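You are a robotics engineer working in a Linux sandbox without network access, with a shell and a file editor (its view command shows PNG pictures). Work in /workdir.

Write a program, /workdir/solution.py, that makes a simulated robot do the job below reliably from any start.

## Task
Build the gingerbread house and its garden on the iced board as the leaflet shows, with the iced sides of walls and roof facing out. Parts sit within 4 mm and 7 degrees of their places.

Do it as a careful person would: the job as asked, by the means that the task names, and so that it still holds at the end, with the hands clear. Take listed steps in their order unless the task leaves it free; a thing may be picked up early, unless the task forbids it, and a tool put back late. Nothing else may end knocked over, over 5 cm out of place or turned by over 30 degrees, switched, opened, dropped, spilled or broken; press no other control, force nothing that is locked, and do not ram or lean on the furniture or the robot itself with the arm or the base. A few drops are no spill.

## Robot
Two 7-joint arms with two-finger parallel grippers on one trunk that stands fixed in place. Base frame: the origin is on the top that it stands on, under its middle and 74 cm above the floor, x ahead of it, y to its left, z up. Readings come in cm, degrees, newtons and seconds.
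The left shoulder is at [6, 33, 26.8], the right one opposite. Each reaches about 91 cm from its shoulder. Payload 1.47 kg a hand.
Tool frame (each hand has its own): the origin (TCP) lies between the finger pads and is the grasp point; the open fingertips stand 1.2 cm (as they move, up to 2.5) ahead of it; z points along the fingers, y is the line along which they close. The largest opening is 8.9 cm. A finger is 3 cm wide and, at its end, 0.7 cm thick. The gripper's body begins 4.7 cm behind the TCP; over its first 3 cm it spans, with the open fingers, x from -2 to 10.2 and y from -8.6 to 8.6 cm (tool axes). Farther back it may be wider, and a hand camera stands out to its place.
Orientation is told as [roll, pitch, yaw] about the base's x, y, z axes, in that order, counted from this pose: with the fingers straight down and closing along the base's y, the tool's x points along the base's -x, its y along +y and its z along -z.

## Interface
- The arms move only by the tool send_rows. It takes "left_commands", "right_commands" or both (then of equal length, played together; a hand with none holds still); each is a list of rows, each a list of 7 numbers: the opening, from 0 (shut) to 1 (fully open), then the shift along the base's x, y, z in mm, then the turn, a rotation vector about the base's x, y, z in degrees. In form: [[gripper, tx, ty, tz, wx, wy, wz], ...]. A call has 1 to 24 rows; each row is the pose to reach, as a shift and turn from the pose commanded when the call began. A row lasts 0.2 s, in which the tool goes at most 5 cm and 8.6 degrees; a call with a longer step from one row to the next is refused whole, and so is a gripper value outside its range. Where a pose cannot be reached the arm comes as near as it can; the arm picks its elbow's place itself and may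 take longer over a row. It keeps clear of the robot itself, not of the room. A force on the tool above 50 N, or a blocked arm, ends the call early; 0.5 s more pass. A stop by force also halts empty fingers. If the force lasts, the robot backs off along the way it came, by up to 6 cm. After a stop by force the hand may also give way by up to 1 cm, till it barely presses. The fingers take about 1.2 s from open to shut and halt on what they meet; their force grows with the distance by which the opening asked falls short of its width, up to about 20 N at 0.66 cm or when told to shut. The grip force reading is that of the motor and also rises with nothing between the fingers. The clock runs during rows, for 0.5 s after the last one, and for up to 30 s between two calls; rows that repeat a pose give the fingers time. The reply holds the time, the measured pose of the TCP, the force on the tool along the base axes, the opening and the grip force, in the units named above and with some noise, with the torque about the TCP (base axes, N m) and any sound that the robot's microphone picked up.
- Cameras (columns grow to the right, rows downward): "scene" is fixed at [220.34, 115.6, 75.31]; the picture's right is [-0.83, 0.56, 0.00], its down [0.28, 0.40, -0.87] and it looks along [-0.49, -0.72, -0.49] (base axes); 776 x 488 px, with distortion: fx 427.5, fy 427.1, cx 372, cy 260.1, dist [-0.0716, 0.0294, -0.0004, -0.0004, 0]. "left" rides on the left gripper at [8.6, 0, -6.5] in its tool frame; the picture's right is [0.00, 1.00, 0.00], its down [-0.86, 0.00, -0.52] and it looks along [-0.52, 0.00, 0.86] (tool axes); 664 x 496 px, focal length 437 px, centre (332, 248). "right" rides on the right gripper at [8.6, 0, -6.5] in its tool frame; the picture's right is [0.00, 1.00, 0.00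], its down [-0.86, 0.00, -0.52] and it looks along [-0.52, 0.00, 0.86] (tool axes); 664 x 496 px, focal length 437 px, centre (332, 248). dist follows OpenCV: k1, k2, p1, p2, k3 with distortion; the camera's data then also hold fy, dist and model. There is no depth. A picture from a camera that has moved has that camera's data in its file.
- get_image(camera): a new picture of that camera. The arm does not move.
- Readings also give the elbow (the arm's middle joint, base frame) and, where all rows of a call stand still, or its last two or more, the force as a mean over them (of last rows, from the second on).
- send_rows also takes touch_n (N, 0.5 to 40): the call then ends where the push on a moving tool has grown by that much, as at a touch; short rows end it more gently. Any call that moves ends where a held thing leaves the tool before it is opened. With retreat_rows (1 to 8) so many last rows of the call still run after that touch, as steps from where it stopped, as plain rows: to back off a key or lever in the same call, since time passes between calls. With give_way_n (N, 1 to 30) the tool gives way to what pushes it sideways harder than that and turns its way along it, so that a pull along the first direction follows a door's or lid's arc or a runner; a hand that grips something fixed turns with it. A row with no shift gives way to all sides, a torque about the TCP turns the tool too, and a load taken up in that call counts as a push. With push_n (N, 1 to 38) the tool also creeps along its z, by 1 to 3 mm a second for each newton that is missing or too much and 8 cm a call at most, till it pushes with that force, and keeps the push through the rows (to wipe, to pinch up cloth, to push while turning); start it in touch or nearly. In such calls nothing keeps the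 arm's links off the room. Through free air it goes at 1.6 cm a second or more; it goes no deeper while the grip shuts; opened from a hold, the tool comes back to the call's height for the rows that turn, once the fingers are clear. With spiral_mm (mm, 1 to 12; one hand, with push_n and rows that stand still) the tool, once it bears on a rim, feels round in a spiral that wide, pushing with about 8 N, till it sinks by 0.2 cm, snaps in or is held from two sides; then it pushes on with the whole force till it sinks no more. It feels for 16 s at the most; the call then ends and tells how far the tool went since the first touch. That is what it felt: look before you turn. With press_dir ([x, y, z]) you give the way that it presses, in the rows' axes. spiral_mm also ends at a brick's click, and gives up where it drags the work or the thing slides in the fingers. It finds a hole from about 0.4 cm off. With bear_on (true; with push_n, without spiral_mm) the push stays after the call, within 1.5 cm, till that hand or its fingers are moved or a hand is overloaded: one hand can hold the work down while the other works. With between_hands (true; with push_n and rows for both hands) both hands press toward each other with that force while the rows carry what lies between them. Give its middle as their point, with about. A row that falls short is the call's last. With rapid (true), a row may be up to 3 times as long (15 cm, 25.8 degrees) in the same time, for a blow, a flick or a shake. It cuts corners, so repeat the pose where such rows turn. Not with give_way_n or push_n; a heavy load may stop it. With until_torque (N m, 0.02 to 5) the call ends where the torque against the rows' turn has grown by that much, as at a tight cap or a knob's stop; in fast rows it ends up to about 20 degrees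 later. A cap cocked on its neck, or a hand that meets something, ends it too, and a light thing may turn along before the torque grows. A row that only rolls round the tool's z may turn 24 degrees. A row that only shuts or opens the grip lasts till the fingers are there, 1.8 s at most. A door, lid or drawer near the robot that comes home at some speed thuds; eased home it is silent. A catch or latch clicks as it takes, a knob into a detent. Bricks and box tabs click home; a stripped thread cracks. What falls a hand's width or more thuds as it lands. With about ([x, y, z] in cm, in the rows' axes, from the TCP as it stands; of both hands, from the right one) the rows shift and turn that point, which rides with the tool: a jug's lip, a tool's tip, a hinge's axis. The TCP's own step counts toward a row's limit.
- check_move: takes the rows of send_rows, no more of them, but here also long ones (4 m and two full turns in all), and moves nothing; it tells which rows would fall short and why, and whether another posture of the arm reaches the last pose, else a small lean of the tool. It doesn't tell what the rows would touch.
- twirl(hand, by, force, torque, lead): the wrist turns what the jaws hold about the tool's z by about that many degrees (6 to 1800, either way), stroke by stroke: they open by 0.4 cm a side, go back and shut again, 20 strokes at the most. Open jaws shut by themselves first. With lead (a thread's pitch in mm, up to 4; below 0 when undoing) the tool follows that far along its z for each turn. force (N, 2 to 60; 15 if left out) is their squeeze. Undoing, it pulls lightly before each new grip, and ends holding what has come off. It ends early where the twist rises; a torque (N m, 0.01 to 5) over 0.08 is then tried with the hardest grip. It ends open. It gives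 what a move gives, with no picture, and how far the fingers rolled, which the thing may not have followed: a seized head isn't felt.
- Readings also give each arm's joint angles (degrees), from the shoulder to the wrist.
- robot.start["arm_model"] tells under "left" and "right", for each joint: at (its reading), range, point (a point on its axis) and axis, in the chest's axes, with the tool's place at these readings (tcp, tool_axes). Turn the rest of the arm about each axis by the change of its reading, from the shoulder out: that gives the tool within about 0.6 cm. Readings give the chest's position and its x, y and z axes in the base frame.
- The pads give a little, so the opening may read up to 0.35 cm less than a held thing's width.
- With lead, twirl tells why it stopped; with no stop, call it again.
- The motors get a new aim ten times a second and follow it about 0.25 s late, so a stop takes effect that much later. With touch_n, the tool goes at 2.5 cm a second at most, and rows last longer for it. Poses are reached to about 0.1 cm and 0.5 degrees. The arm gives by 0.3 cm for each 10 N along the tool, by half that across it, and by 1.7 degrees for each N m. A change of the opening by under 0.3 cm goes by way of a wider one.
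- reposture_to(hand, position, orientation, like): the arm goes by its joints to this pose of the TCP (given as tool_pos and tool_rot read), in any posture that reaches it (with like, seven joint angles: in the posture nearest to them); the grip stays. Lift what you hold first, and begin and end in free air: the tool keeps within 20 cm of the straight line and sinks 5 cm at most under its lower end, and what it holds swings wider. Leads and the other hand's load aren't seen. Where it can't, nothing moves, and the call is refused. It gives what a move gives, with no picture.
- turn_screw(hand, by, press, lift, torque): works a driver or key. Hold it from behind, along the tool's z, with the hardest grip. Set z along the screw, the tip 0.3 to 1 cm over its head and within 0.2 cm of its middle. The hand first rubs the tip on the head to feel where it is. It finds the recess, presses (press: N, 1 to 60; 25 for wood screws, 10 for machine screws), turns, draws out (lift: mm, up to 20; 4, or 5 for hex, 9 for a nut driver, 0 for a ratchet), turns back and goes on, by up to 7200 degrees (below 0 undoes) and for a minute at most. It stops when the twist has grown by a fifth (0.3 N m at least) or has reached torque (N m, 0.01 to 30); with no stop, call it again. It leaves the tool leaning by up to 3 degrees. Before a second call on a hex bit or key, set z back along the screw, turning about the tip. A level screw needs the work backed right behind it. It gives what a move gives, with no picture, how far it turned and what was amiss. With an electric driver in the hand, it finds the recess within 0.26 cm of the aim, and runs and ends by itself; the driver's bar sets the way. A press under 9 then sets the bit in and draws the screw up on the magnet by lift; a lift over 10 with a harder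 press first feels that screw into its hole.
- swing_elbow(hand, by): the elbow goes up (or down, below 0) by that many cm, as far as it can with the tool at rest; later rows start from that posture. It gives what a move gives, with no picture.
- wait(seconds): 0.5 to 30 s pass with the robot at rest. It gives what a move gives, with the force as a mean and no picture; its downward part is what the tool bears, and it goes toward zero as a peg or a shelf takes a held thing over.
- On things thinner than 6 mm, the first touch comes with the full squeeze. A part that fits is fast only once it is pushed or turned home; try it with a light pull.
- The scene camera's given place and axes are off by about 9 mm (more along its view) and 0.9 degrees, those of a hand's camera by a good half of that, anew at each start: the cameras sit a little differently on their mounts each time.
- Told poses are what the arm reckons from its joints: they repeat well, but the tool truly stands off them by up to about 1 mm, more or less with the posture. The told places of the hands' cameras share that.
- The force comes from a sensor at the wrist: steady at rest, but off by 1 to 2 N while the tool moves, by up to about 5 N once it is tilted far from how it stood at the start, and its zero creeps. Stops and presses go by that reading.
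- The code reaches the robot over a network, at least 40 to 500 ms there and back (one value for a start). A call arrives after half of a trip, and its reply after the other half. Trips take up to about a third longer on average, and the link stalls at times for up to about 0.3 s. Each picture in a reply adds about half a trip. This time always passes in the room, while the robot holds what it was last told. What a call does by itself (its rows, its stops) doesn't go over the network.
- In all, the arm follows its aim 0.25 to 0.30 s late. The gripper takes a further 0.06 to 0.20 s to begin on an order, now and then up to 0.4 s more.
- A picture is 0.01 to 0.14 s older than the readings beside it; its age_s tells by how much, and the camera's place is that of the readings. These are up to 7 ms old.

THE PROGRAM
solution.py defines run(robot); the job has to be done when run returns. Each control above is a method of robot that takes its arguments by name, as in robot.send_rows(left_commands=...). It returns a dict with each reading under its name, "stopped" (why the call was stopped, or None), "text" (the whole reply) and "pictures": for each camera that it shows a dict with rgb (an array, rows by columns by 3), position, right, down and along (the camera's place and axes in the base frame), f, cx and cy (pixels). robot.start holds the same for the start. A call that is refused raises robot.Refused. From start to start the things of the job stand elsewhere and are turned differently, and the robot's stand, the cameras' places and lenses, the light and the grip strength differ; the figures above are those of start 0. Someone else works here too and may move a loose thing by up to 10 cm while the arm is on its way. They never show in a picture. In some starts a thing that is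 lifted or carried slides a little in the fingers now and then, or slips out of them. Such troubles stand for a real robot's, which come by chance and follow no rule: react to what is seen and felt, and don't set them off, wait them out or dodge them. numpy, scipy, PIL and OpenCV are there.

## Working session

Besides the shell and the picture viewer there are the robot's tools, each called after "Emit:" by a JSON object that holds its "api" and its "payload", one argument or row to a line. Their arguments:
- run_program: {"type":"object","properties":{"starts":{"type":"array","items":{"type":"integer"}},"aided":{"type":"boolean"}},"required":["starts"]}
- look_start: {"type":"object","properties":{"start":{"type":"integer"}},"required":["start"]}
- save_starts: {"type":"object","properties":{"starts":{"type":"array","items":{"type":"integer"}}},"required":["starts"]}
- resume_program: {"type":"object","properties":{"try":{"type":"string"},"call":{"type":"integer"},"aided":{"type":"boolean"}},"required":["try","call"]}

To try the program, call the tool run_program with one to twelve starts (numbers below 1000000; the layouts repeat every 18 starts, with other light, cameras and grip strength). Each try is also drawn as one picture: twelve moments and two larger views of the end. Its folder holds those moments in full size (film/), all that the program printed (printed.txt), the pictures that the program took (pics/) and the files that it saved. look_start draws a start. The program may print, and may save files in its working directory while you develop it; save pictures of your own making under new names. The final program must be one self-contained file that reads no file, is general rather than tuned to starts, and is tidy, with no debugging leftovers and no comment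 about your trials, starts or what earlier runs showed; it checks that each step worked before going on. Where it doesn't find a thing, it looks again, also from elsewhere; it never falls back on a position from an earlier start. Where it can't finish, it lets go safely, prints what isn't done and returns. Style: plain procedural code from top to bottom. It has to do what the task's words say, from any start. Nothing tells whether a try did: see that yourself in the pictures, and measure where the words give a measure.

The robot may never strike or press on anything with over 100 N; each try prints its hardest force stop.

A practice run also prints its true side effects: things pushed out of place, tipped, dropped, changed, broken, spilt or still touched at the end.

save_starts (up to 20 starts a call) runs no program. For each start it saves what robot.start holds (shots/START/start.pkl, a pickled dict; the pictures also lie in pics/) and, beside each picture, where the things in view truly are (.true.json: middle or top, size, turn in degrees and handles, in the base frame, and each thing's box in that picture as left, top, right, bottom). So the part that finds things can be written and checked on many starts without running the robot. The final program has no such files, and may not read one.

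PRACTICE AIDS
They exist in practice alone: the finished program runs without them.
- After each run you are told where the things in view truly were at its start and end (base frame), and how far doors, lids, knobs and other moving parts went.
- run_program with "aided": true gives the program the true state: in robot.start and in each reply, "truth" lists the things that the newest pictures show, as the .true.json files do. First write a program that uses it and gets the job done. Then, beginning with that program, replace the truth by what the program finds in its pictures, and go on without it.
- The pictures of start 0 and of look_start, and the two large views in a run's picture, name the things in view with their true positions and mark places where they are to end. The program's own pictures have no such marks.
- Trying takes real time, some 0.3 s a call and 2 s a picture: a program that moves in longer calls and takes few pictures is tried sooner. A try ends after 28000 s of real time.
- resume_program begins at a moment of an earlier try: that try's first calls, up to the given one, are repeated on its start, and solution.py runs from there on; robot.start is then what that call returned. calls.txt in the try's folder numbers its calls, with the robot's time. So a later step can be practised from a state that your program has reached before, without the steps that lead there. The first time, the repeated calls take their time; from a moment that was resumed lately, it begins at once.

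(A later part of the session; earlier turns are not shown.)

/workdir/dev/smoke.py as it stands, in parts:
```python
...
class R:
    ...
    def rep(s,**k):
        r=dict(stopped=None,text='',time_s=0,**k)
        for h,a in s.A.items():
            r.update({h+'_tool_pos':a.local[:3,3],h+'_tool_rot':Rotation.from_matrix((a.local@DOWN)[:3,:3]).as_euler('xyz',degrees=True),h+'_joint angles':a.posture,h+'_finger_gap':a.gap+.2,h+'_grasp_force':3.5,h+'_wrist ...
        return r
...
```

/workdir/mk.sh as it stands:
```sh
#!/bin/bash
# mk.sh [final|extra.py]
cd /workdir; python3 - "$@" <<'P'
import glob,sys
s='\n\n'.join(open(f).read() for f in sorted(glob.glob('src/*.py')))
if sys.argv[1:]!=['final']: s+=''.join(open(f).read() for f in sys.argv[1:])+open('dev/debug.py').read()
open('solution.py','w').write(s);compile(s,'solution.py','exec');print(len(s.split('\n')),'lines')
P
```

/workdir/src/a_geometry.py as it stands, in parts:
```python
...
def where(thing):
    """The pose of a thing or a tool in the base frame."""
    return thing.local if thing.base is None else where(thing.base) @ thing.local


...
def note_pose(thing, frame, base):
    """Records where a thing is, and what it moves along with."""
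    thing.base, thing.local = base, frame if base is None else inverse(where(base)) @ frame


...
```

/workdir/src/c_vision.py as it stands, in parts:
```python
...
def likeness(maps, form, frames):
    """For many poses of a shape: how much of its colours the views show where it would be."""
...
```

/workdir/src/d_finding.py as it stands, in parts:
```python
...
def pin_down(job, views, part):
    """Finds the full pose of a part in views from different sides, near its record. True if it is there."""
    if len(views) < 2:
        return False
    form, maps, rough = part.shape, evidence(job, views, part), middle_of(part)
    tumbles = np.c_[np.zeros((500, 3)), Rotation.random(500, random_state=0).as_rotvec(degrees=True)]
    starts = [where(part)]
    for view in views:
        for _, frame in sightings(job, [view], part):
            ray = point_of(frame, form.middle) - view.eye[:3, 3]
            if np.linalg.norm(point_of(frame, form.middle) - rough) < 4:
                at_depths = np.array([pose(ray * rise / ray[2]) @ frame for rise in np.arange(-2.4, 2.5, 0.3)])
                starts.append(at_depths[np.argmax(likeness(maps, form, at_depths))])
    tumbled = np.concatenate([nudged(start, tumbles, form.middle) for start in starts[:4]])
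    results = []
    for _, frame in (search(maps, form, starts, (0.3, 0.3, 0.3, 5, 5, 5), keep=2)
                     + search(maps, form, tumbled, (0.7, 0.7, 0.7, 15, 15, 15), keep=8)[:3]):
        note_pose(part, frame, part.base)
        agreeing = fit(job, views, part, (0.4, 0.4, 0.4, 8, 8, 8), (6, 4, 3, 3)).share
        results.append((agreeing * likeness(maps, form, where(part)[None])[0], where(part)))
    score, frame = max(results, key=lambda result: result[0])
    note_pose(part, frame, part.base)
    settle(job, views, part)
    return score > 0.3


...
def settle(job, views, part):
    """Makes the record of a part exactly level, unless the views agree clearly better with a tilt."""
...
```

```bash
cd /workdir && cat src/g_job.py; cat dev/debug.py; cat dev/sum.sh
```

```text
# ---------------------------------------------------------------- the job

def carry_out(job, move):
    done = (in_hand(move.part) or take(job, move)) and put(job, move)
    if not done:
        move.part.failed_holds.append(move.hold)
    return done


def at_place(job, part, spot):
    """Whether the record of a part lies within the task's limits of a place."""
    local = inverse(where(job.board)) @ where(part)
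    if "gumdrop" in part.kind:
        return close_to(local, spot.poses[0], 0.4, 180, part.shape.middle) and local[2, 2] > np.cos(np.radians(7))
    return any(close_to(local, frame, 0.4, 7, part.shape.middle) for frame in spot.poses)


def seen_at(job, part, spot, views):
    known = part.local
    for view in views:
        align(job, view, job.board)
    right = fit(job, views, part, (0.1, 0.1, 0.1, 1.5, 1.5, 2)).share > 0.4 and at_place(job, part, spot)
    part.local = known
    return right


def sits_right(job, part, spot, views):
    """Checks in the views that a part sits at its place; in doubt, it takes a closer look."""
    known, right = part.local, seen_at(job, part, spot, views)
    if not right:
        views = look_closely(job, part) or views
        right = seen_at(job, part, spot, views)
    if not right:
        present = likeness(evidence(job, views, part), part.shape, where(part)[None])[0] > -0.05
        found = pin_down(job, views, part)
        right = at_place(job, part, spot) if found else present
        part.lost = not (found or present)
    if right:
        part.local, part.place = known, spot
    else:
        note_pose(part, where(part), None)
        part.place = None
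    return right


def next_move(job, parts, goals):
    """The next move toward bringing one of the parts to one of the goals, or None."""
    for part in parts:
        part.lost = part.lost and not find_again(job, part)
        if part.lost:
            return None
    parts = [part for part in parts if in_hand(part)] or [part for part in parts if not in_slot(part)] or parts
    return next(filter(None, (plan(job, part, goals) for plan in (first_move, plan_way) for part in parts)), None)


def fill(job, spot):
    """Does one step of the leaflet. True once the part is seen to sit at its place."""
    parts = [part for part in job.things if part.kind == spot.kind and part.place is None]
    goals, stuck = [spot], False
    for _ in range(16):
        move = next_move(job, parts, goals)
        if move is None and stuck:
            break
        goals, stuck = [spot], move is None
        if stuck:
            for part in [] if any(map(in_hand, parts)) else parts:
                clear_round(job, part)
                part.lost = True
        elif carry_out(job, move):
            if move.spot is spot and sits_right(job, move.part, spot, move.views):
                return True
        elif in_hand(move.part):
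            goals = resting_places(move.part)
    return False


def filled(job, spot):
    return any(thing.place is spot for thing in job.things)


def set_aside(job, part, in_the_way):
    """Takes a loose part to a rack, if it is in the way."""
    for _ in range(6):
        move = (in_hand(part) or in_the_way(part)) and next_move(job, [part], resting_places(part))
        if not move or carry_out(job, move):
            return


def on_board(job, part):
    return (np.abs(carry(inverse(where(job.board)) @ where(part), part.shape.corners)) < (12.5, 9.5, 15)).all(1).any()


def clear_round(job, part):
    """Sets aside the loose parts that lie close to this one."""
    for other in things_but(job, part):
        if other.kind in HOLDS and other.base is None:
            set_aside(job, other, lambda one: clearance(part_balls(part, where(part)), [one], table=False) < 2.5)


def inspect(job):
    """Looks over the finished work, and takes each part that has left its place off the list."""
    views = look_closely(job, job.board, (40, 48))
    for view in views:
        align(job, view, job.board)
    for part in things_on(job, job.board):
        seen = agreement(job, views, [part], 4)
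        if seen.sought >= 30 and seen.share < 0.3:
            sits_right(job, part, part.place, views)


def build(job, steps):
    views = survey(job) or survey(job)
    if views is None:
        return
    loose = [add_thing(job, kind, NOWHERE) for kind in ("chimney", "cane", "cane")]
    for part in loose:
        part.lost = not find(job, part, views)
    for part in loose:
        set_aside(job, part, lambda one: on_board(job, one))
    for _ in range(2):
        if not all(filled(job, spot) or fill(job, spot) for spot in steps):
            return
        inspect(job)
        if all(filled(job, spot) for spot in steps):
            return


def set_down(job, part):
    """Leaves a held part on a rack."""
    arm, move = part.base, first_move(job, part, lay_bys(part) + stands(part))
    if move is None or not put(job, move):
        glide(job, arm, at_height(where(arm), 2.5), step=0.3, touch_n=2)
        set_gap(job, arm, arm.held_width + 0.9)
        glide(job, arm, backed_off(where(arm), 7), step=0.5)


def run(robot):
    job = SimpleNamespace(robot=robot, arms=[load_arm(robot.start, hand) for hand in ("left", "right")],
                          things=[], large={})
    note_readings(job, robot.start)
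    add_thing(job, "trunk", np.eye(4))
    steps = leaflet_steps()
    build(job, steps)
    for part in filter(in_hand, job.things):
        set_down(job, part)
    for arm in job.arms:
        park(job, arm)
    left = [spot.name for spot in steps if not filled(job, spot)]
    print("Not done: " + ", ".join(left) if left else "The house and its garden are built.")


# ======== debug add-on
import pickle, time, traceback, sys
np.set_printoptions(precision=2, suppress=True, linewidth=200)
DBG = SimpleNamespace(job=None, t=0, truth=None, log=[], out=[], t0=time.time(), n=0, skip=False, failed=[])
NAMES = {'back gable':'gable with window','front gable':'gable with doorway','wall':'side wall cookie','roof':'roof cookie','door':'red door cookie','chimney':'chimney cookie','tree foot':'tree cookie with a foot','tree tip':'tree cookie with a tip','cane':'candy cane','board':'iced board','purple gumdrop':'gumdrop','orange gumdrop':'gumdrop'}
def say(*a):
    DBG.out.append(f"[{DBG.n} {DBG.t:.0f}s/{time.time()-DBG.t0:.0f} p{len(DBG.log)-1}] " + ' '.join(f'{x:.2f}' if isinstance(x, (float, np.floating)) else str(x) for x in a))
def off(thing):
    T = [t for t in DBG.truth or [] if t['name'] == NAMES.get(thing.kind)]
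    if not T: return ''
    t = min(T, key=lambda t: np.linalg.norm(t['centre'] - middle_of(thing)))
    return f"true-est {np.array(t['centre']) - middle_of(thing)} " + f"y{t['yaw']:.0f} t{t['tilt']}"
def state(job):
    idx = lambda b: None if b is None else b.hand if hasattr(b, 'hand') else [k for k, t in enumerate(job.things) if t is b][0]
    return dict(things=[(t.kind, t.local.copy(), idx(t.base), t.place and t.place.name, t.lost) for t in job.things], arms=[dict(vars(a)) for a in job.arms])
def wrap(name, show):
    f = globals()[name]
    def g(*a, **k):
        t = time.process_time(); r = f(*a, **k); t = time.process_time() - t
        m = show(r, *a, **k)
        if m is not None: say(name, *m, *([f'cpu {t:.1f}'] if t > 1 else []))
        return r
    globals()[name] = g
_fit = fit
def fit(job, views, thing, *a, **k):
    s = where(thing); r = _fit(job, views, thing, *a, **k); who = sys._getframe(1).f_code.co_name
    if who not in ('calibrate', 'pin_down', 'measure_hold'): say('  fit', who, thing.kind, [v.k for v in views], f'{r.count:.0f}/{r.sought}', difference(s, where(thing), thing.shape.middle), off(thing))
    return r
_tp = take_picture
def take_picture(job, arm):
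    v = _tp(job, arm); v.k = len(DBG.log); DBG.job = job
    p = dict(DBG.pic); p['rgb'] = cv2.imencode('.jpg', p['rgb'][..., ::-1], [cv2.IMWRITE_JPEG_QUALITY, 97, cv2.IMWRITE_JPEG_SAMPLING_FACTOR, cv2.IMWRITE_JPEG_SAMPLING_FACTOR_444])[1]
    DBG.log.append(dict(name=sys._getframe(1).f_code.co_name, hand=arm.hand, pic=p, truth=DBG.truth, state=state(job), n=DBG.n))
    return v
wrap('locate', lambda r, views, p, near=None: None if near is not None else (r[0], r[1][:2, 3], angle_about(Z, X, r[1][:3, 0])))
wrap('calibrate', lambda r, job, arm, v: (arm.hand, r, difference(np.eye(4), arm.mount_error), off(job.board)))
wrap('travel', lambda r, job, arm, q: None if r else ('FAILED', arm.hand, arm.posture, q))
wrap('look_at', lambda r, job, arm, spot, *a: None if r else ('NO VIEW', arm.hand, spot))
wrap('pin_down', lambda r, job, v, p: (p.kind, r, middle_of(p), where(p)[2, :3], off(p)))
wrap('next_move', lambda m, job, p, s, *a: ('=====', s[0].name, *((m.spot.name or m.spot.base + str(m.spot.lift), m.arm.hand, 'w', m.hold.width, m.hold.cost, m.cost, m.total, 'gap', m.gap, m.release, 'hover', m.hover) if m else ['NONE'])))
wrap('take', lambda r, job, m: (r, m.arm.squeeze, off(m.part)))
wrap('push_home', lambda r, job, m, tool: (r, difference(tool @ m.part.local, where(m.part))[:3]))
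wrap('sits_right', lambda r, job, p, s, v: (r, off(p)))
wrap('still_there', lambda r, job, v, p: None if r else (r, off(p)))
wrap('reach_round', lambda r, job, m: None if r else (r, off(m.part)))
wrap('find', lambda r, job, p, v: (p.kind, 'LOST') if not r else None)
wrap('find_again', lambda r, job, p: (p.kind, r, off(p)))
wrap('line_up', lambda r, job, a, t, p: (difference(t, where(a), p)[:2] * 100,))
wrap('inspect', lambda r, job: ())
wrap('holding', lambda r, job, a: None if r else (r, a.gap, a.squeeze))
_ag = agreement
def agreement(job, views, things, *a):
    r = _ag(job, views, things, *a); who = sys._getframe(1).f_code.co_name
    if who != 'fit': say('  agree', who, things[0].kind, [v.k for v in views], f'{r.count:.0f}/{r.sought}')
    return r
_grip = grip
def grip(job, move):
    n = DBG.n; DBG.goes = []; r = _grip(job, move); arm = move.arm; say('  grip', r, 'calls', DBG.n - n, arm.gap, arm.asked_gap, arm.squeeze, '|', *DBG.goes); return r
_sg = set_gap
def set_gap(job, arm, gap):
    f, closing = arm.force, gap < arm.asked_gap; _sg(job, arm, gap); p = (arm.force - f) @ where(arm)[:3, 1]
    if closing and sys._getframe(1).f_code.co_name == 'grip': DBG.goes.append(f'{arm.squeeze:.0f}' + (f'({p:+.1f})' if abs(p) > .4 else '') + (' recentred' if abs(p) > .9 and gap < .9 and gap > .55 else '') + (' LATCH' if arm.squeeze > 9 and arm.gap < .9 else ''))
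_mh = measure_hold
def measure_hold(job, views, part):
    s = part.local; r = _mh(job, views, part); r = [_ag(job, [v], [part]) for v in views]; say('  hold', [v.k for v in views], *[f'{x.count:.0f}/{x.sought}' for x in r], difference(s, part.local)[[0, 2, 4]], off(part)); return r
_fill = fill
def fill(job, spot):
    if DBG.skip and spot.kind in ('roof', 'chimney') or spot.name in DBG.failed: return True
    r = _fill(job, spot); say('FILL', spot.name, r)
    if not r: print('FAILED', spot.name); DBG.skip = True; DBG.failed.append(spot.name)
    return True
wrap('put', lambda r, job, m: (r, off(m.part)))
_run = run
def run(robot):
    def spy(name):
        f = getattr(robot, name)
        def g(**k):
            DBG.n += 1
            try: r = f(**k)
            except robot.Refused as e: say('REFUSED', name, str(e)[:150]); raise
            DBG.t = r.get('time_s', DBG.t); T = r.get('truth')
            if T: DBG.truth = T['things'] if isinstance(T, dict) else T
            if name == 'get_image': DBG.pic = r['pictures'][k['camera']]
            h = k.get('hand') or ('left' if 'left_commands' in k else 'right')
            extra = [l for l in r['text'].split('\n') if 'sound' in l.lower() or 'heard' in l.lower()]
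            if r.get('stopped') or extra: say('    stop', name, h, r.get(h + '_tool_pos'), r.get(h + '_wrist_force'), r.get(h + '_finger_gap'), r.get(h + '_grasp_force'), str(r.get('stopped')).split(';')[0].replace('the force on the tool changed by as much as was asked', 'touch')[:140], extra or '')
            if name == 'reposture_to':
                dq = np.abs(np.array(r[h + '_joint angles']) - k['like']).max()
                if dq > 15: say('    posture off', h, dq)
            return r
        setattr(robot, name, g)
    for n in ('send_rows', 'reposture_to', 'get_image', 'wait'): spy(n)
    try: _run(robot)
    except Exception: say(traceback.format_exc()); print(traceback.format_exc()[-600:])
    say('END'); print(DBG.out[-1])
    open('log.txt', 'w').write('\n'.join(DBG.out) + '\n')
    pickle.dump(dict(log=DBG.log, end=DBG.job and state(DBG.job)), open('log.pkl', 'wb'))
#!/bin/bash
# sum.sh RUN.. : one line per step with its troubles
for r in "$@"; do echo "== $r"; python3 - $r <<'Q'
import sys,re,collections
c=collections.Counter();out=[]
for l in open(f'/workdir/runs/{sys.argv[1]}/log.txt'):
    for key,pat in dict(miss='push_home False',moves='=====',none='NONE',gone='still_there False',reach='reach_round False',nogrip='grip False',slip='holding False|left the tool',nopin='pin_down .* False',lost='LOST',travel='travel FAILED',refused='REFUSED',noview='NO VIEW',unput='put False',wrong='sits_right False',blocked='blocked',thud='thud',crash='crash',trace='Traceback',recentre='recentred',LATCH='LATCH',off='posture off').items():
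        if re.search(pat,l): c[key]+=1
    m=re.search(r'^\[(\d+).*FILL (.*) (True|False)',l)
    if m:
        if c['moves']==1: del c['moves']
        if c or m[3]=='False': out.append(f"{m[2]}@{m[1]}{'' if m[3]=='True' else ' FAILED'}: "+' '.join(f'{k}{v}' for k,v in c.items()))
        c.clear()
if c: out.append('end: '+' '.join(f'{k}{v}' for k,v in c.items()))
print(' | '.join(out))
Q
done
```

```bash
cd /workdir && cat dev/ed.py && python3 - <<'E'
exec(open('dev/ed.py').read())
rep('''        results.append((agreeing * likeness(maps, form, where(part)[None])[0], where(part)))
    score, frame = max(results, key=lambda result: result[0])
    note_pose(part, frame, part.base)
    settle(job, views, part)
    return score > 0.3
''','''        results.append((agreeing, likeness(maps, form, where(part)[None])[0], where(part)))
    agreeing, alike, frame = max(results, key=lambda result: result[0] * result[1])
    note_pose(part, frame, part.base)
    settle(job, views, part)
    return agreeing > 0.55 and alike > (0.24 if part.kind == "chimney" else 0.33)
''')
E
sed -i "s/wrap('line_up', lambda r, job, a, t, p: (difference(t, where(a), p)\[:2\] \* 100,))/wrap('line_up', lambda r, job, a, t, p, w: (w @ difference(t, where(a), p)[:3] * 100,))/" dev/debug.py && grep -n "line_up" dev/debug.py && ./mk.sh && python3 dev/lint.py && timeout 500 python3 dev/smoke.py 023_start7 | tail -15
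```

```text
import glob
def rep(a,b,n=1):
    hits=[f for f in sorted(glob.glob('/workdir/src/*.py')) if a in open(f).read()]
    c=sum(open(f).read().count(a) for f in hits)
    assert c==n or (n==0 and c),(c,a)
    for f in hits: s=open(f).read();open(f,'w').write(s.replace(a,b))
def func(name,new):
    import re
    for f in sorted(glob.glob('/workdir/src/*.py')):
        s=open(f).read();m=re.search(r'^def '+name+r'\(.*?(?=\n\n\n|\n?\Z)',s,re.S|re.M)
        if m:
            new=new.strip('\n');open(f,'w').write(s[:m.start()]+new+s[m.end()+(0 if new else 3):]);return
    raise KeyError(name)
50:wrap('line_up', lambda r, job, a, t, p, w: (w @ difference(t, where(a), p)[:3] * 100,))
2044 lines
unused []
long []
The house and its garden are built.
[732 0s/85 p172] END
```

```bash
cd /workdir && (timeout 280 python3 dev/t10.py 8 | tail -20) & (cd /workdir && timeout 280 python3 dev/t9.py 8 | tail -25); wait
```

```text
8 11 bable:r0.0/0.0/0.9 waall:r0.0/0.0/1.5 waall:r0.0/0.0/0.8 frble:r0.0/0.0/0.8 dooor:r1.5/1.5/2.4 rooof:r0.0/0.2/1.1 rooof:r0.5/4.1/4.5 chney:r0.5/0.5/1.1 troot:l0.0/0.0/0.9 troot:r0.0/0.0/0.9 trtip:l0.0/1.5/2.7 trtip:r0.0/1.5/2.3 caane:NONE caane:NONE orrop:r0.0/1.2/1.8 purop:l0.0/1.2/2.1 purop:r0.0/1.2/1.9 orrop:l0.0/1.2/5.0
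8 l w8 c2.5 t8.4>g_ 99s l w1 c1.0 t3.8>g 12s l w1 c0.5 t4.2>b 0s | l w1 c0.0 t7.1>g_ 79s l w1 c0.6 t3.5>g 11s l w1 c0.5 t2.5>b 0s |
```

Emit:
{"api": "run_program", "payload": {
  "starts": [21,24,26,33,32,30,29,20],
  "aided": true
}}

```text
start 21: the program ran to its end; ended at 2224 s after 1448 calls; force stops 0; side effects: none; picture: runs/029_start21/film.png
truly, at the start (base frame, cm): iced board middle [46.0, -2.8, 0.9], turned 91.0 degrees; gable with doorway middle [47.6, -40.3, 6.2], turned 99.0 degrees; gable with window middle [40.2, -41.5, 6.2], turned 99.0 degrees; red door cookie middle [45.5, 30.9, 3.2], turned 90.0 degrees; chimney cookie middle [44.0, 45.7, 1.3], turned -177.0 degrees; side wall cookie middle [55.5, -39.0, 3.8], turned 99.0 degrees; roof cookie middle [45.3, -26.5, 4.4], turned 99.0 degrees; tree cookie with a foot middle [45.1, 17.9, 3.6], turned 90.0 degrees; tree cookie with a tip middle [39.1, 17.9, 3.8], turned 90.0 degrees; candy cane middle [40.6, 50.7, 0.5], turned 56.0 degrees; side wall cookie middle [53.2, -25.2, 3.8], turned 99.0 degrees; roof cookie middle [37.9, -27.7, 4.4], turned 99.0 degrees; tree cookie with a foot middle [45.1, 24.4, 3.6], turned 90.0 degrees; tree cookie with a tip middle [39.1, 24.4, 3.8], turned 90.0 degrees; candy cane middle [26.9, 30.2, 0.5], turned 26.0 degrees; gumdrop middle [54.1, 24.4, 3.3], turned 90.0 degrees
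truly, at the end (base frame, cm): iced board middle [46.0, -2.7, 0.9], turned 91.0 degrees; gable with doorway middle [46.7, -2.7, 6.2], turned 91.0 degrees; gable with window middle [38.4, -2.9, 6.2], turned -89.0 degrees; red door cookie middle [48.8, -0.9, 3.2], turned 1.0 degrees; chimney cookie middle [42.5, -2.8, 13.6], turned 91.0 degrees; roof cookie middle [42.7, -6.2, 9.5], turned 1.0 degrees; tree cookie with a foot middle [50.8, -12.1, 3.6], turned 91.0 degrees; tree cookie with a tip middle [50.8, -12.1, 5.0], turned 1.0 degrees; candy cane middle [40.8, -14.2, 4.6], turned -89.0 degrees; side wall cookie middle [42.5, 1.9, 3.8], turned -179.0 degrees; roof cookie middle [42.5, 0.5, 9.5], turned -179.0 degrees; tree cookie with a foot middle [50.4, 6.8, 3.6], turned 91.0 degrees; tree cookie with a tip middle [50.4, 6.8, 5.0], turned 1.0 degrees; candy cane middle [38.3, 39.1, 1.4], turned 3.0 degrees; gumdrop middle [54.0, -7.9, 2.1], turned 91.0 degrees; gumdrop middle [53.9, -4.4, 2.1], turned -88.0 degrees
FAILED right candy cane
Not done: right candy cane
[1448 2224s/4085 p316] END

start 24: the program ran to its end; ended at 1807 s after 1270 calls; force stops 0; side effects: gh roof0 broken; picture: runs/029_start24/film.png
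truly, at the start (base frame, cm): iced board middle [54.2, 20.1, 0.9], turned 80.0 degrees; gable with doorway middle [48.2, -17.6, 6.2], turned 93.0 degrees; gable with window middle [40.7, -18.0, 6.2], turned 93.0 degrees; red door cookie middle [50.0, 54.5, 3.2], turned 90.0 degrees; chimney cookie middle [55.0, 27.2, 3.9], turned -122.0 degrees; side wall cookie middle [56.2, -17.1, 3.8], turned 93.0 degrees; roof cookie middle [47.4, -3.6, 4.4], turned 93.0 degrees; tree cookie with a foot middle [49.5, 41.5, 3.6], turned 90.0 degrees; tree cookie with a tip middle [43.5, 41.5, 3.8], turned 90.0 degrees; candy cane middle [31.4, 62.6, 0.5], turned 143.0 degrees; side wall cookie middle [55.4, -3.1, 3.8], turned 93.0 degrees; roof cookie middle [39.9, -4.0, 4.4], turned 93.0 degrees; tree cookie with a foot middle [49.5, 48.0, 3.6], turned 90.0 degrees; tree cookie with a tip middle [43.5, 48.0, 3.8], turned 90.0 degrees; candy cane middle [33.5, 56.7, 0.5], turned -144.0 degrees; gumdrop middle [58.5, 48.0, 3.3], turned 90.0 degrees
truly, at the end (base frame, cm): iced board middle [54.2, 20.2, 0.9], turned 80.0 degrees; gable with doorway middle [55.4, 20.2, 6.8], turned 81.0 degrees; gable with window middle [46.0, 21.0, 6.8], turned -101.0 degrees; red door cookie middle [57.3, 21.5, 3.2], turned -10.0 degrees; chimney cookie middle [56.8, 35.4, 2.7], turned -78.0 degrees; side wall cookie middle [50.0, 16.3, 3.8], turned -10.0 degrees; roof cookie middle [960.4, -486.9, -6072.1], turned -10.0 degrees; tree cookie with a foot middle [57.0, 10.1, 3.6], turned 80.0 degrees; tree cookie with a tip middle [56.9, 10.1, 5.0], turned -10.0 degrees; candy cane middle [50.5, 32.5, 4.6], turned 79.0 degrees; side wall cookie middle [51.5, 25.2, 3.8], turned 170.0 degrees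; roof cookie middle [49.7, 28.5, 5.1], turned 157.0 degrees; tree cookie with a foot middle [60.3, 28.8, 3.6], turned 79.0 degrees; tree cookie with a tip middle [60.3, 28.8, 5.0], turned -10.0 degrees; candy cane middle [46.8, 9.9, 4.6], turned -100.0 degrees; gumdrop middle [60.9, 13.6, 2.1], turned -160.0 degrees
FAILED gumdrop 3
Not done: gumdrop 3
[1270 1807s/3042 p278] END

start 26: the program ran to its end; ended at 1751 s after 1170 calls; force stops 1, the hardest at 61 N; side effects: none; picture: runs/029_start26/film.png
truly, at the start (base frame, cm): iced board middle [40.3, -5.8, 0.9], turned 135.0 degrees; gable with doorway middle [65.6, -34.5, 6.2], turned 124.0 degrees; gable with window middle [59.4, -38.7, 6.2], turned 124.0 degrees; red door cookie middle [18.0, 17.3, 3.2], turned 135.0 degrees; chimney cookie middle [4.6, 10.1, 2.1], turned -136.0 degrees; side wall cookie middle [72.2, -30.0, 3.8], turned 124.0 degrees; roof cookie middle [57.7, -22.9, 4.4], turned 124.0 degrees; tree cookie with a foot middle [26.9, 7.8, 3.6], turned 135.0 degrees; tree cookie with a tip middle [22.6, 3.5, 3.8], turned 135.0 degrees; candy cane middle [36.3, 19.6, 0.5], turned -147.0 degrees; side wall cookie middle [64.3, -18.4, 3.8], turned 124.0 degrees; roof cookie middle [51.5, -27.2, 4.4], turned 124.0 degrees; tree cookie with a foot middle [22.3, 12.4, 3.6], turned 135.0 degrees; tree cookie with a tip middle [18.0, 8.1, 3.8], turned 135.0 degrees; candy cane middle [26.7, 31.2, 0.5], turned -126.0 degrees; gumdrop middle [28.6, 18.7, 3.3], turned 135.0 degrees
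truly, at the end (base frame, cm): iced board middle [40.3, -5.8, 0.9], turned 135.0 degrees; gable with doorway middle [40.7, -5.3, 6.2], turned 136.0 degrees; gable with window middle [34.9, -11.2, 6.2], turned -45.0 degrees; red door cookie middle [41.0, -2.6, 3.2], turned -135.0 degrees; chimney cookie middle [37.8, -8.3, 13.6], turned 135.0 degrees; side wall cookie middle [41.0, -11.6, 3.8], turned 45.0 degrees; roof cookie middle [40.2, -10.6, 9.5], turned 45.0 degrees; tree cookie with a foot middle [50.2, -9.4, 3.6], turned 135.0 degrees; tree cookie with a tip middle [50.2, -9.4, 5.0], turned 46.0 degrees; candy cane middle [28.3, -1.7, 4.6], turned 135.0 degrees; side wall cookie middle [34.5, -5.1, 3.8], turned -135.0 degrees; roof cookie middle [35.4, -5.9, 9.5], turned -135.0 degrees; tree cookie with a foot middle [36.7, 4.1, 3.6], turned 135.0 degrees; tree cookie with a tip middle [36.7, 4.2, 5.0], turned 45.0 degrees; gumdrop middle [49.6, -4.1, 2.1], turned 135.0 degrees; gumdrop middle [47.0, -1.6, 2.1], turned 136.0 degrees
The house and its garden are built.
[1170 1751s/2950 p220] END

start 33: the program ran to its end; ended at 1725 s after 966 calls; force stops 0; side effects: none; picture: runs/029_start33/film.png
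truly, at the start (base frame, cm): iced board middle [48.3, 6.4, 0.9], turned 83.0 degrees; gable with doorway middle [45.0, -32.3, 6.2], turned 98.0 degrees; gable with window middle [37.6, -33.4, 6.2], turned 98.0 degrees; red door cookie middle [45.0, 39.5, 3.2], turned 90.0 degrees; chimney cookie middle [55.1, 52.1, 2.1], turned 79.0 degrees; side wall cookie middle [52.9, -31.1, 3.8], turned 98.0 degrees; roof cookie middle [42.9, -18.4, 4.4], turned 98.0 degrees; tree cookie with a foot middle [44.5, 26.5, 3.6], turned 90.0 degrees; tree cookie with a tip middle [38.5, 26.5, 3.8], turned 90.0 degrees; candy cane middle [62.6, 35.3, 0.5], turned 11.0 degrees; side wall cookie middle [50.9, -17.2, 3.8], turned 98.0 degrees; roof cookie middle [35.5, -19.5, 4.4], turned 98.0 degrees; tree cookie with a foot middle [44.5, 33.0, 3.6], turned 90.0 degrees; tree cookie with a tip middle [38.5, 33.0, 3.8], turned 90.0 degrees; candy cane middle [21.5, 36.9, 0.5], turned -79.0 degrees; gumdrop middle [53.5, 33.0, 3.3], turned 90.0 degrees
truly, at the end (base frame, cm): iced board middle [48.3, 6.4, 0.9], turned 83.0 degrees; gable with doorway middle [48.9, 6.3, 6.2], turned 83.0 degrees; gable with window middle [40.6, 7.2, 6.2], turned -97.0 degrees; red door cookie middle [51.3, 7.8, 3.2], turned -7.0 degrees; chimney cookie middle [44.8, 6.8, 13.6], turned -97.0 degrees; side wall cookie middle [44.3, 2.1, 3.8], turned -7.0 degrees; roof cookie middle [44.4, 3.4, 9.5], turned -7.0 degrees; tree cookie with a foot middle [51.7, -3.6, 3.6], turned 83.0 degrees; tree cookie with a tip middle [51.7, -3.6, 5.0], turned -7.0 degrees; candy cane middle [44.1, 18.3, 4.6], turned 83.0 degrees; side wall cookie middle [45.3, 11.4, 3.8], turned 173.0 degrees; roof cookie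 middle [45.3, 10.0, 9.5], turned 173.0 degrees; tree cookie with a foot middle [53.9, 15.3, 3.6], turned 83.0 degrees; tree cookie with a tip middle [54.0, 15.3, 5.0], turned 173.0 degrees; candy cane middle [41.5, -4.3, 4.6], turned -96.0 degrees; gumdrop middle [55.4, 0.0, 2.1], turned -52.0 degrees
The house and its garden are built.
[966 1725s/2563 p193] END

start 32: the program ran to its end; ended at 1631 s after 886 calls; force stops 0; side effects: none; picture: runs/029_start32/film.png
truly, at the start (base frame, cm): iced board middle [48.8, -14.1, 0.9], turned 91.0 degrees; gable with doorway middle [42.9, -54.4, 6.2], turned 99.0 degrees; gable with window middle [35.4, -55.5, 6.2], turned 99.0 degrees; red door cookie middle [45.0, 19.5, 3.2], turned 90.0 degrees; chimney cookie middle [40.8, 32.5, 1.3], turned 171.0 degrees; side wall cookie middle [50.8, -53.2, 3.8], turned 99.0 degrees; roof cookie middle [40.8, -40.5, 4.4], turned 99.0 degrees; tree cookie with a foot middle [44.5, 6.5, 3.6], turned 90.0 degrees; tree cookie with a tip middle [38.5, 6.5, 3.8], turned 90.0 degrees; candy cane middle [34.2, 3.8, 0.5], turned -19.0 degrees; side wall cookie middle [48.7, -39.4, 3.8], turned 99.0 degrees; roof cookie middle [33.4, -41.7, 4.4], turned 99.0 degrees; tree cookie with a foot middle [44.5, 13.0, 3.6], turned 90.0 degrees; tree cookie with a tip middle [38.5, 13.0, 3.8], turned 90.0 degrees; candy cane middle [59.8, 7.2, 0.5], turned 174.0 degrees; gumdrop middle [53.5, 13.0, 3.3], turned 90.0 degrees
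truly, at the end (base frame, cm): iced board middle [48.8, -14.1, 0.9], turned 91.0 degrees; gable with doorway middle [49.4, -14.0, 6.2], turned 91.0 degrees; gable with window middle [41.1, -14.2, 6.2], turned -89.0 degrees; red door cookie middle [51.6, -12.3, 3.2], turned -179.0 degrees; chimney cookie middle [45.3, -14.1, 13.6], turned 91.0 degrees; side wall cookie middle [45.3, -18.8, 3.8], turned 1.0 degrees; roof cookie middle [45.4, -17.5, 9.5], turned 1.0 degrees; tree cookie with a foot middle [53.5, -23.5, 3.6], turned 91.0 degrees; tree cookie with a tip middle [53.5, -23.5, 5.0], turned -179.0 degrees; candy cane middle [43.4, -25.6, 4.6], turned -89.0 degrees; side wall cookie middle [45.2, -9.5, 3.8], turned -179.0 degrees; roof cookie middle [45.2, -10.8, 9.5], turned -179.0 degrees; tree cookie with a foot middle [53.2, -4.5, 3.6], turned 91.0 degrees; tree cookie with a tip middle [53.2, -4.5, 5.0], turned 1.0 degrees; candy cane middle [43.1, -2.8, 4.6], turned 91.0 degrees; gumdrop middle [56.6, -19.4, 2.1], turned 91.0 degrees
The house and its garden are built.
[886 1631s/2540 p196] END

start 30: the program ran to its end; ended at 1527 s after 1037 calls; force stops 0; side effects: none; picture: runs/029_start30/film.png
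truly, at the start (base frame, cm): iced board middle [42.1, -6.2, 0.9], turned 97.0 degrees; gable with doorway middle [41.3, -44.1, 6.2], turned 81.0 degrees; gable with window middle [33.9, -42.9, 6.2], turned 81.0 degrees; red door cookie middle [45.0, 29.5, 3.2], turned 90.0 degrees; chimney cookie middle [17.2, 42.2, 2.1], turned 23.0 degrees; side wall cookie middle [49.2, -45.3, 3.8], turned 81.0 degrees; roof cookie middle [43.4, -30.2, 4.4], turned 81.0 degrees; tree cookie with a foot middle [44.5, 16.5, 3.6], turned 90.0 degrees; tree cookie with a tip middle [38.5, 16.5, 3.8], turned 90.0 degrees; candy cane middle [29.8, 38.5, 0.5], turned 78.0 degrees; side wall cookie middle [51.3, -31.5, 3.8], turned 81.0 degrees; roof cookie middle [36.0, -29.1, 4.4], turned 81.0 degrees; tree cookie with a foot middle [44.5, 23.0, 3.6], turned 90.0 degrees; tree cookie with a tip middle [38.5, 23.0, 3.8], turned 90.0 degrees; candy cane middle [25.2, 43.9, 0.5], turned 48.0 degrees; gumdrop middle [53.5, 23.0, 3.3], turned 90.0 degrees
truly, at the end (base frame, cm): iced board middle [42.1, -6.2, 0.9], turned 97.0 degrees; gable with doorway middle [42.8, -6.1, 6.2], turned 97.0 degrees; gable with window middle [34.0, -7.1, 6.2], turned -83.0 degrees; red door cookie middle [44.7, -4.1, 3.2], turned 6.0 degrees; chimney cookie middle [38.6, -6.6, 13.6], turned -83.0 degrees; side wall cookie middle [39.2, -11.2, 3.8], turned 6.0 degrees; roof cookie middle [39.1, -9.9, 9.5], turned 6.0 degrees; tree cookie with a foot middle [47.7, -15.1, 3.6], turned 97.0 degrees; tree cookie with a tip middle [47.7, -15.0, 5.0], turned 7.0 degrees; candy cane middle [38.0, -18.2, 4.6], turned -83.0 degrees; side wall cookie middle [38.1, -2.0, 3.8], turned -174.0 degrees; roof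 cookie middle [38.2, -3.3, 9.5], turned -173.0 degrees; tree cookie with a foot middle [45.5, 3.8, 3.6], turned 97.0 degrees; tree cookie with a tip middle [45.6, 3.8, 5.0], turned 6.0 degrees; candy cane middle [35.4, 4.5, 4.6], turned 96.0 degrees; gumdrop middle [50.5, -10.7, 2.1], turned 97.0 degrees
The house and its garden are built.
[1037 1527s/2578 p210] END

start 29: the program ran to its end; ended at 2100 s after 1527 calls; force stops 0; side effects: none; picture: runs/029_start29/film.png
truly, at the start (base frame, cm): iced board middle [48.7, 2.0, 0.9], turned -3.0 degrees; gable with doorway middle [41.8, -34.0, 6.2], turned 70.0 degrees; gable with window middle [34.7, -31.4, 6.2], turned 70.0 degrees; red door cookie middle [45.0, 34.5, 3.2], turned 90.0 degrees; chimney cookie middle [55.0, 47.2, 2.1], turned 72.0 degrees; roof cookie middle [46.6, -20.9, 4.4], turned 70.0 degrees; tree cookie with a foot middle [44.5, 21.5, 3.6], turned 90.0 degrees; tree cookie with a tip middle [38.5, 21.5, 3.8], turned 90.0 degrees; candy cane middle [58.5, 41.0, 2.3], turned -68.0 degrees; side wall cookie middle [54.1, -23.7, 3.8], turned 70.0 degrees; roof cookie middle [39.6, -18.3, 4.4], turned 70.0 degrees; tree cookie with a foot middle [44.5, 28.0, 3.6], turned 90.0 degrees; tree cookie with a tip middle [38.5, 28.0, 3.8], turned 90.0 degrees; candy cane middle [33.5, 40.5, 0.5], turned 15.0 degrees; gumdrop middle [53.5, 28.0, 3.3], turned 90.0 degrees; gumdrop middle [53.5, 22.0, 3.3], turned 90.0 degrees
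truly, at the end (base frame, cm): iced board middle [48.7, 2.1, 0.9], turned -3.0 degrees; gable with doorway middle [48.7, 1.4, 6.2], turned -3.0 degrees; gable with window middle [49.1, 9.7, 6.2], turned 177.0 degrees; red door cookie middle [50.4, -0.9, 3.2], turned -93.0 degrees; chimney cookie middle [48.9, 5.5, 13.6], turned 177.0 degrees; side wall cookie middle [44.3, 5.8, 3.8], turned -93.0 degrees; roof cookie middle [45.6, 5.6, 9.5], turned -93.0 degrees; tree cookie with a foot middle [39.0, -2.0, 3.6], turned 177.0 degrees; tree cookie with a tip middle [39.0, -2.0, 5.0], turned -93.0 degrees; candy cane middle [37.6, 8.1, 4.6], turned 177.0 degrees; side wall cookie middle [53.6, 5.3, 3.8], turned 87.0 degrees; roof cookie middle [52.3, 5.4, 9.5], turned 87.0 degrees; tree cookie with a foot middle [57.9, -2.9, 3.6], turned 177.0 degrees; tree cookie with a tip middle [58.0, -2.9, 5.0], turned 87.0 degrees; candy cane middle [60.4, 6.9, 4.6], turned -3.0 degrees; gumdrop middle [42.9, -5.5, 2.1], turned -3.0 degrees
The house and its garden are built.
[1527 2100s/3412 p302] END

start 20: the program ran to its end; ended at 1456 s after 1001 calls; force stops 0; side effects: none; picture: runs/029_start20/film.png
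truly, at the start (base frame, cm): iced board middle [45.0, -7.2, 0.9], turned 92.0 degrees; gable with doorway middle [42.2, -44.2, 6.2], turned 89.0 degrees; gable with window middle [34.8, -44.0, 6.2], turned 89.0 degrees; red door cookie middle [45.8, 30.2, 3.2], turned 85.0 degrees; chimney cookie middle [26.2, 36.4, 2.1], turned -10.0 degrees; side wall cookie middle [50.2, -44.4, 3.8], turned 89.0 degrees; roof cookie middle [42.6, -30.2, 4.4], turned 89.0 degrees; tree cookie with a foot middle [44.2, 17.3, 3.6], turned 85.0 degrees; tree cookie with a tip middle [38.2, 17.8, 3.8], turned 85.0 degrees; candy cane middle [58.6, 13.8, 0.5], turned 156.0 degrees; side wall cookie middle [50.6, -30.4, 3.8], turned 89.0 degrees; roof cookie middle [35.1, -30.1, 4.4], turned 89.0 degrees; tree cookie with a foot middle [44.7, 23.7, 3.6], turned 85.0 degrees; tree cookie with a tip middle [38.8, 24.3, 3.8], turned 85.0 degrees; candy cane middle [27.7, 31.0, 0.5], turned -112.0 degrees; gumdrop middle [53.7, 22.9, 3.3], turned 85.0 degrees
truly, at the end (base frame, cm): iced board middle [45.0, -7.2, 0.9], turned 92.0 degrees; gable with doorway middle [45.7, -7.2, 6.2], turned 92.0 degrees; gable with window middle [37.4, -7.4, 6.2], turned -88.0 degrees; red door cookie middle [47.8, -5.3, 3.2], turned 2.0 degrees; chimney cookie middle [41.5, -7.3, 13.6], turned -88.0 degrees; roof cookie middle [41.7, -10.6, 9.5], turned 2.0 degrees; tree cookie with a foot middle [49.8, -16.5, 3.6], turned 92.0 degrees; tree cookie with a tip middle [49.8, -16.5, 5.0], turned 1.0 degrees; candy cane middle [39.2, 4.1, 4.6], turned 91.0 degrees; side wall cookie middle [41.4, -2.6, 3.8], turned -178.0 degrees; roof cookie middle [41.5, -4.0, 9.5], turned -178.0 degrees; tree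 cookie with a foot middle [49.2, 2.4, 3.6], turned 92.0 degrees; tree cookie with a tip middle [49.2, 2.4, 5.0], turned 2.0 degrees; candy cane middle [39.9, -18.7, 4.6], turned -89.0 degrees; gumdrop middle [52.9, -12.3, 2.1], turned 92.0 degrees; gumdrop middle [52.9, -8.7, 2.1], turned 93.0 degrees
The house and its garden are built.
[1001 1456s/2407 p195] END
```

```bash
cd /workdir && dev/sum.sh 029_start21 029_start24 029_start26 029_start33 029_start32 029_start30 029_start29 029_start20
```

```text
== 029_start21
left wall@157: off1 miss1 | chimney@412: moves2 gone1 reach1 nopin1 | left candy cane@1303: moves12 miss44 unput6 slip10 travel3 refused3 gone1 reach1 nopin2 off1 | right candy cane@1308 FAILED: moves2 none2
== 029_start24
gable with the window@161: nopin2 moves2 | left tree foot@494: miss1 | right tree foot@554: miss1 | left candy cane@981: moves4 miss26 unput1 off1 | right candy cane@1014: refused1 | gumdrop 1@1063: miss2 | gumdrop 2@1128: moves2 slip3 unput1 travel1 | gumdrop 3@1227 FAILED: moves5 crash1 slip3 thud1 unput1 nopin1 none2
== 029_start26
gable with the window@125: nopin3 | left wall@187: miss2 | left roof@378: off1 | left tree foot@566: moves3 refused7 travel1 unput1 | left tree tip@662: off2 | left candy cane@858: moves3 refused2 off2 miss2 | right candy cane@987: moves6 refused5 travel3 miss2 off2 | gumdrop 2@1050: off2 | gumdrop 4@1160: moves3 refused9 travel1 unput1 | end: off2
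== 029_start33
chimney@411: off3 | left candy cane@769: moves3 refused4 off1 miss4 | right candy cane@802: refused1 | gumdrop 1@856: moves2 reach1 nopin1 | gumdrop 3@922: miss1 | gumdrop 4@961: miss1
== 029_start32
right wall@184: miss1 | left candy cane@654: moves3 miss1 | right candy cane@715: moves2 | gumdrop 2@798: moves2 reach1 nopin1 | gumdrop 4@880: moves2 slip3 unput1 travel1
== 029_start30
right wall@191: off1 | gable with the doorway@251: miss1 | left candy cane@712: moves2 refused3 miss1 | right candy cane@909: moves4 unput1 miss11
== 029_start29
left wall@169: miss3 | right wall@230: miss2 | chimney@472: moves2 gone1 reach1 nopin1 | left tree foot@572: miss3 | left candy cane@794: moves2 off1 | right candy cane@1356: moves4 miss42 refused1 wrong1 unput1 | gumdrop 1@1393: off1 miss1 | gumdrop 3@1469: miss1 | gumdrop 4@1522: miss1
== 029_start20
left tree foot@461: miss2 | right tree tip@655: recentre1 | left candy cane@727: moves2 refused2 | right candy cane@864: moves3 refused1 miss5
```

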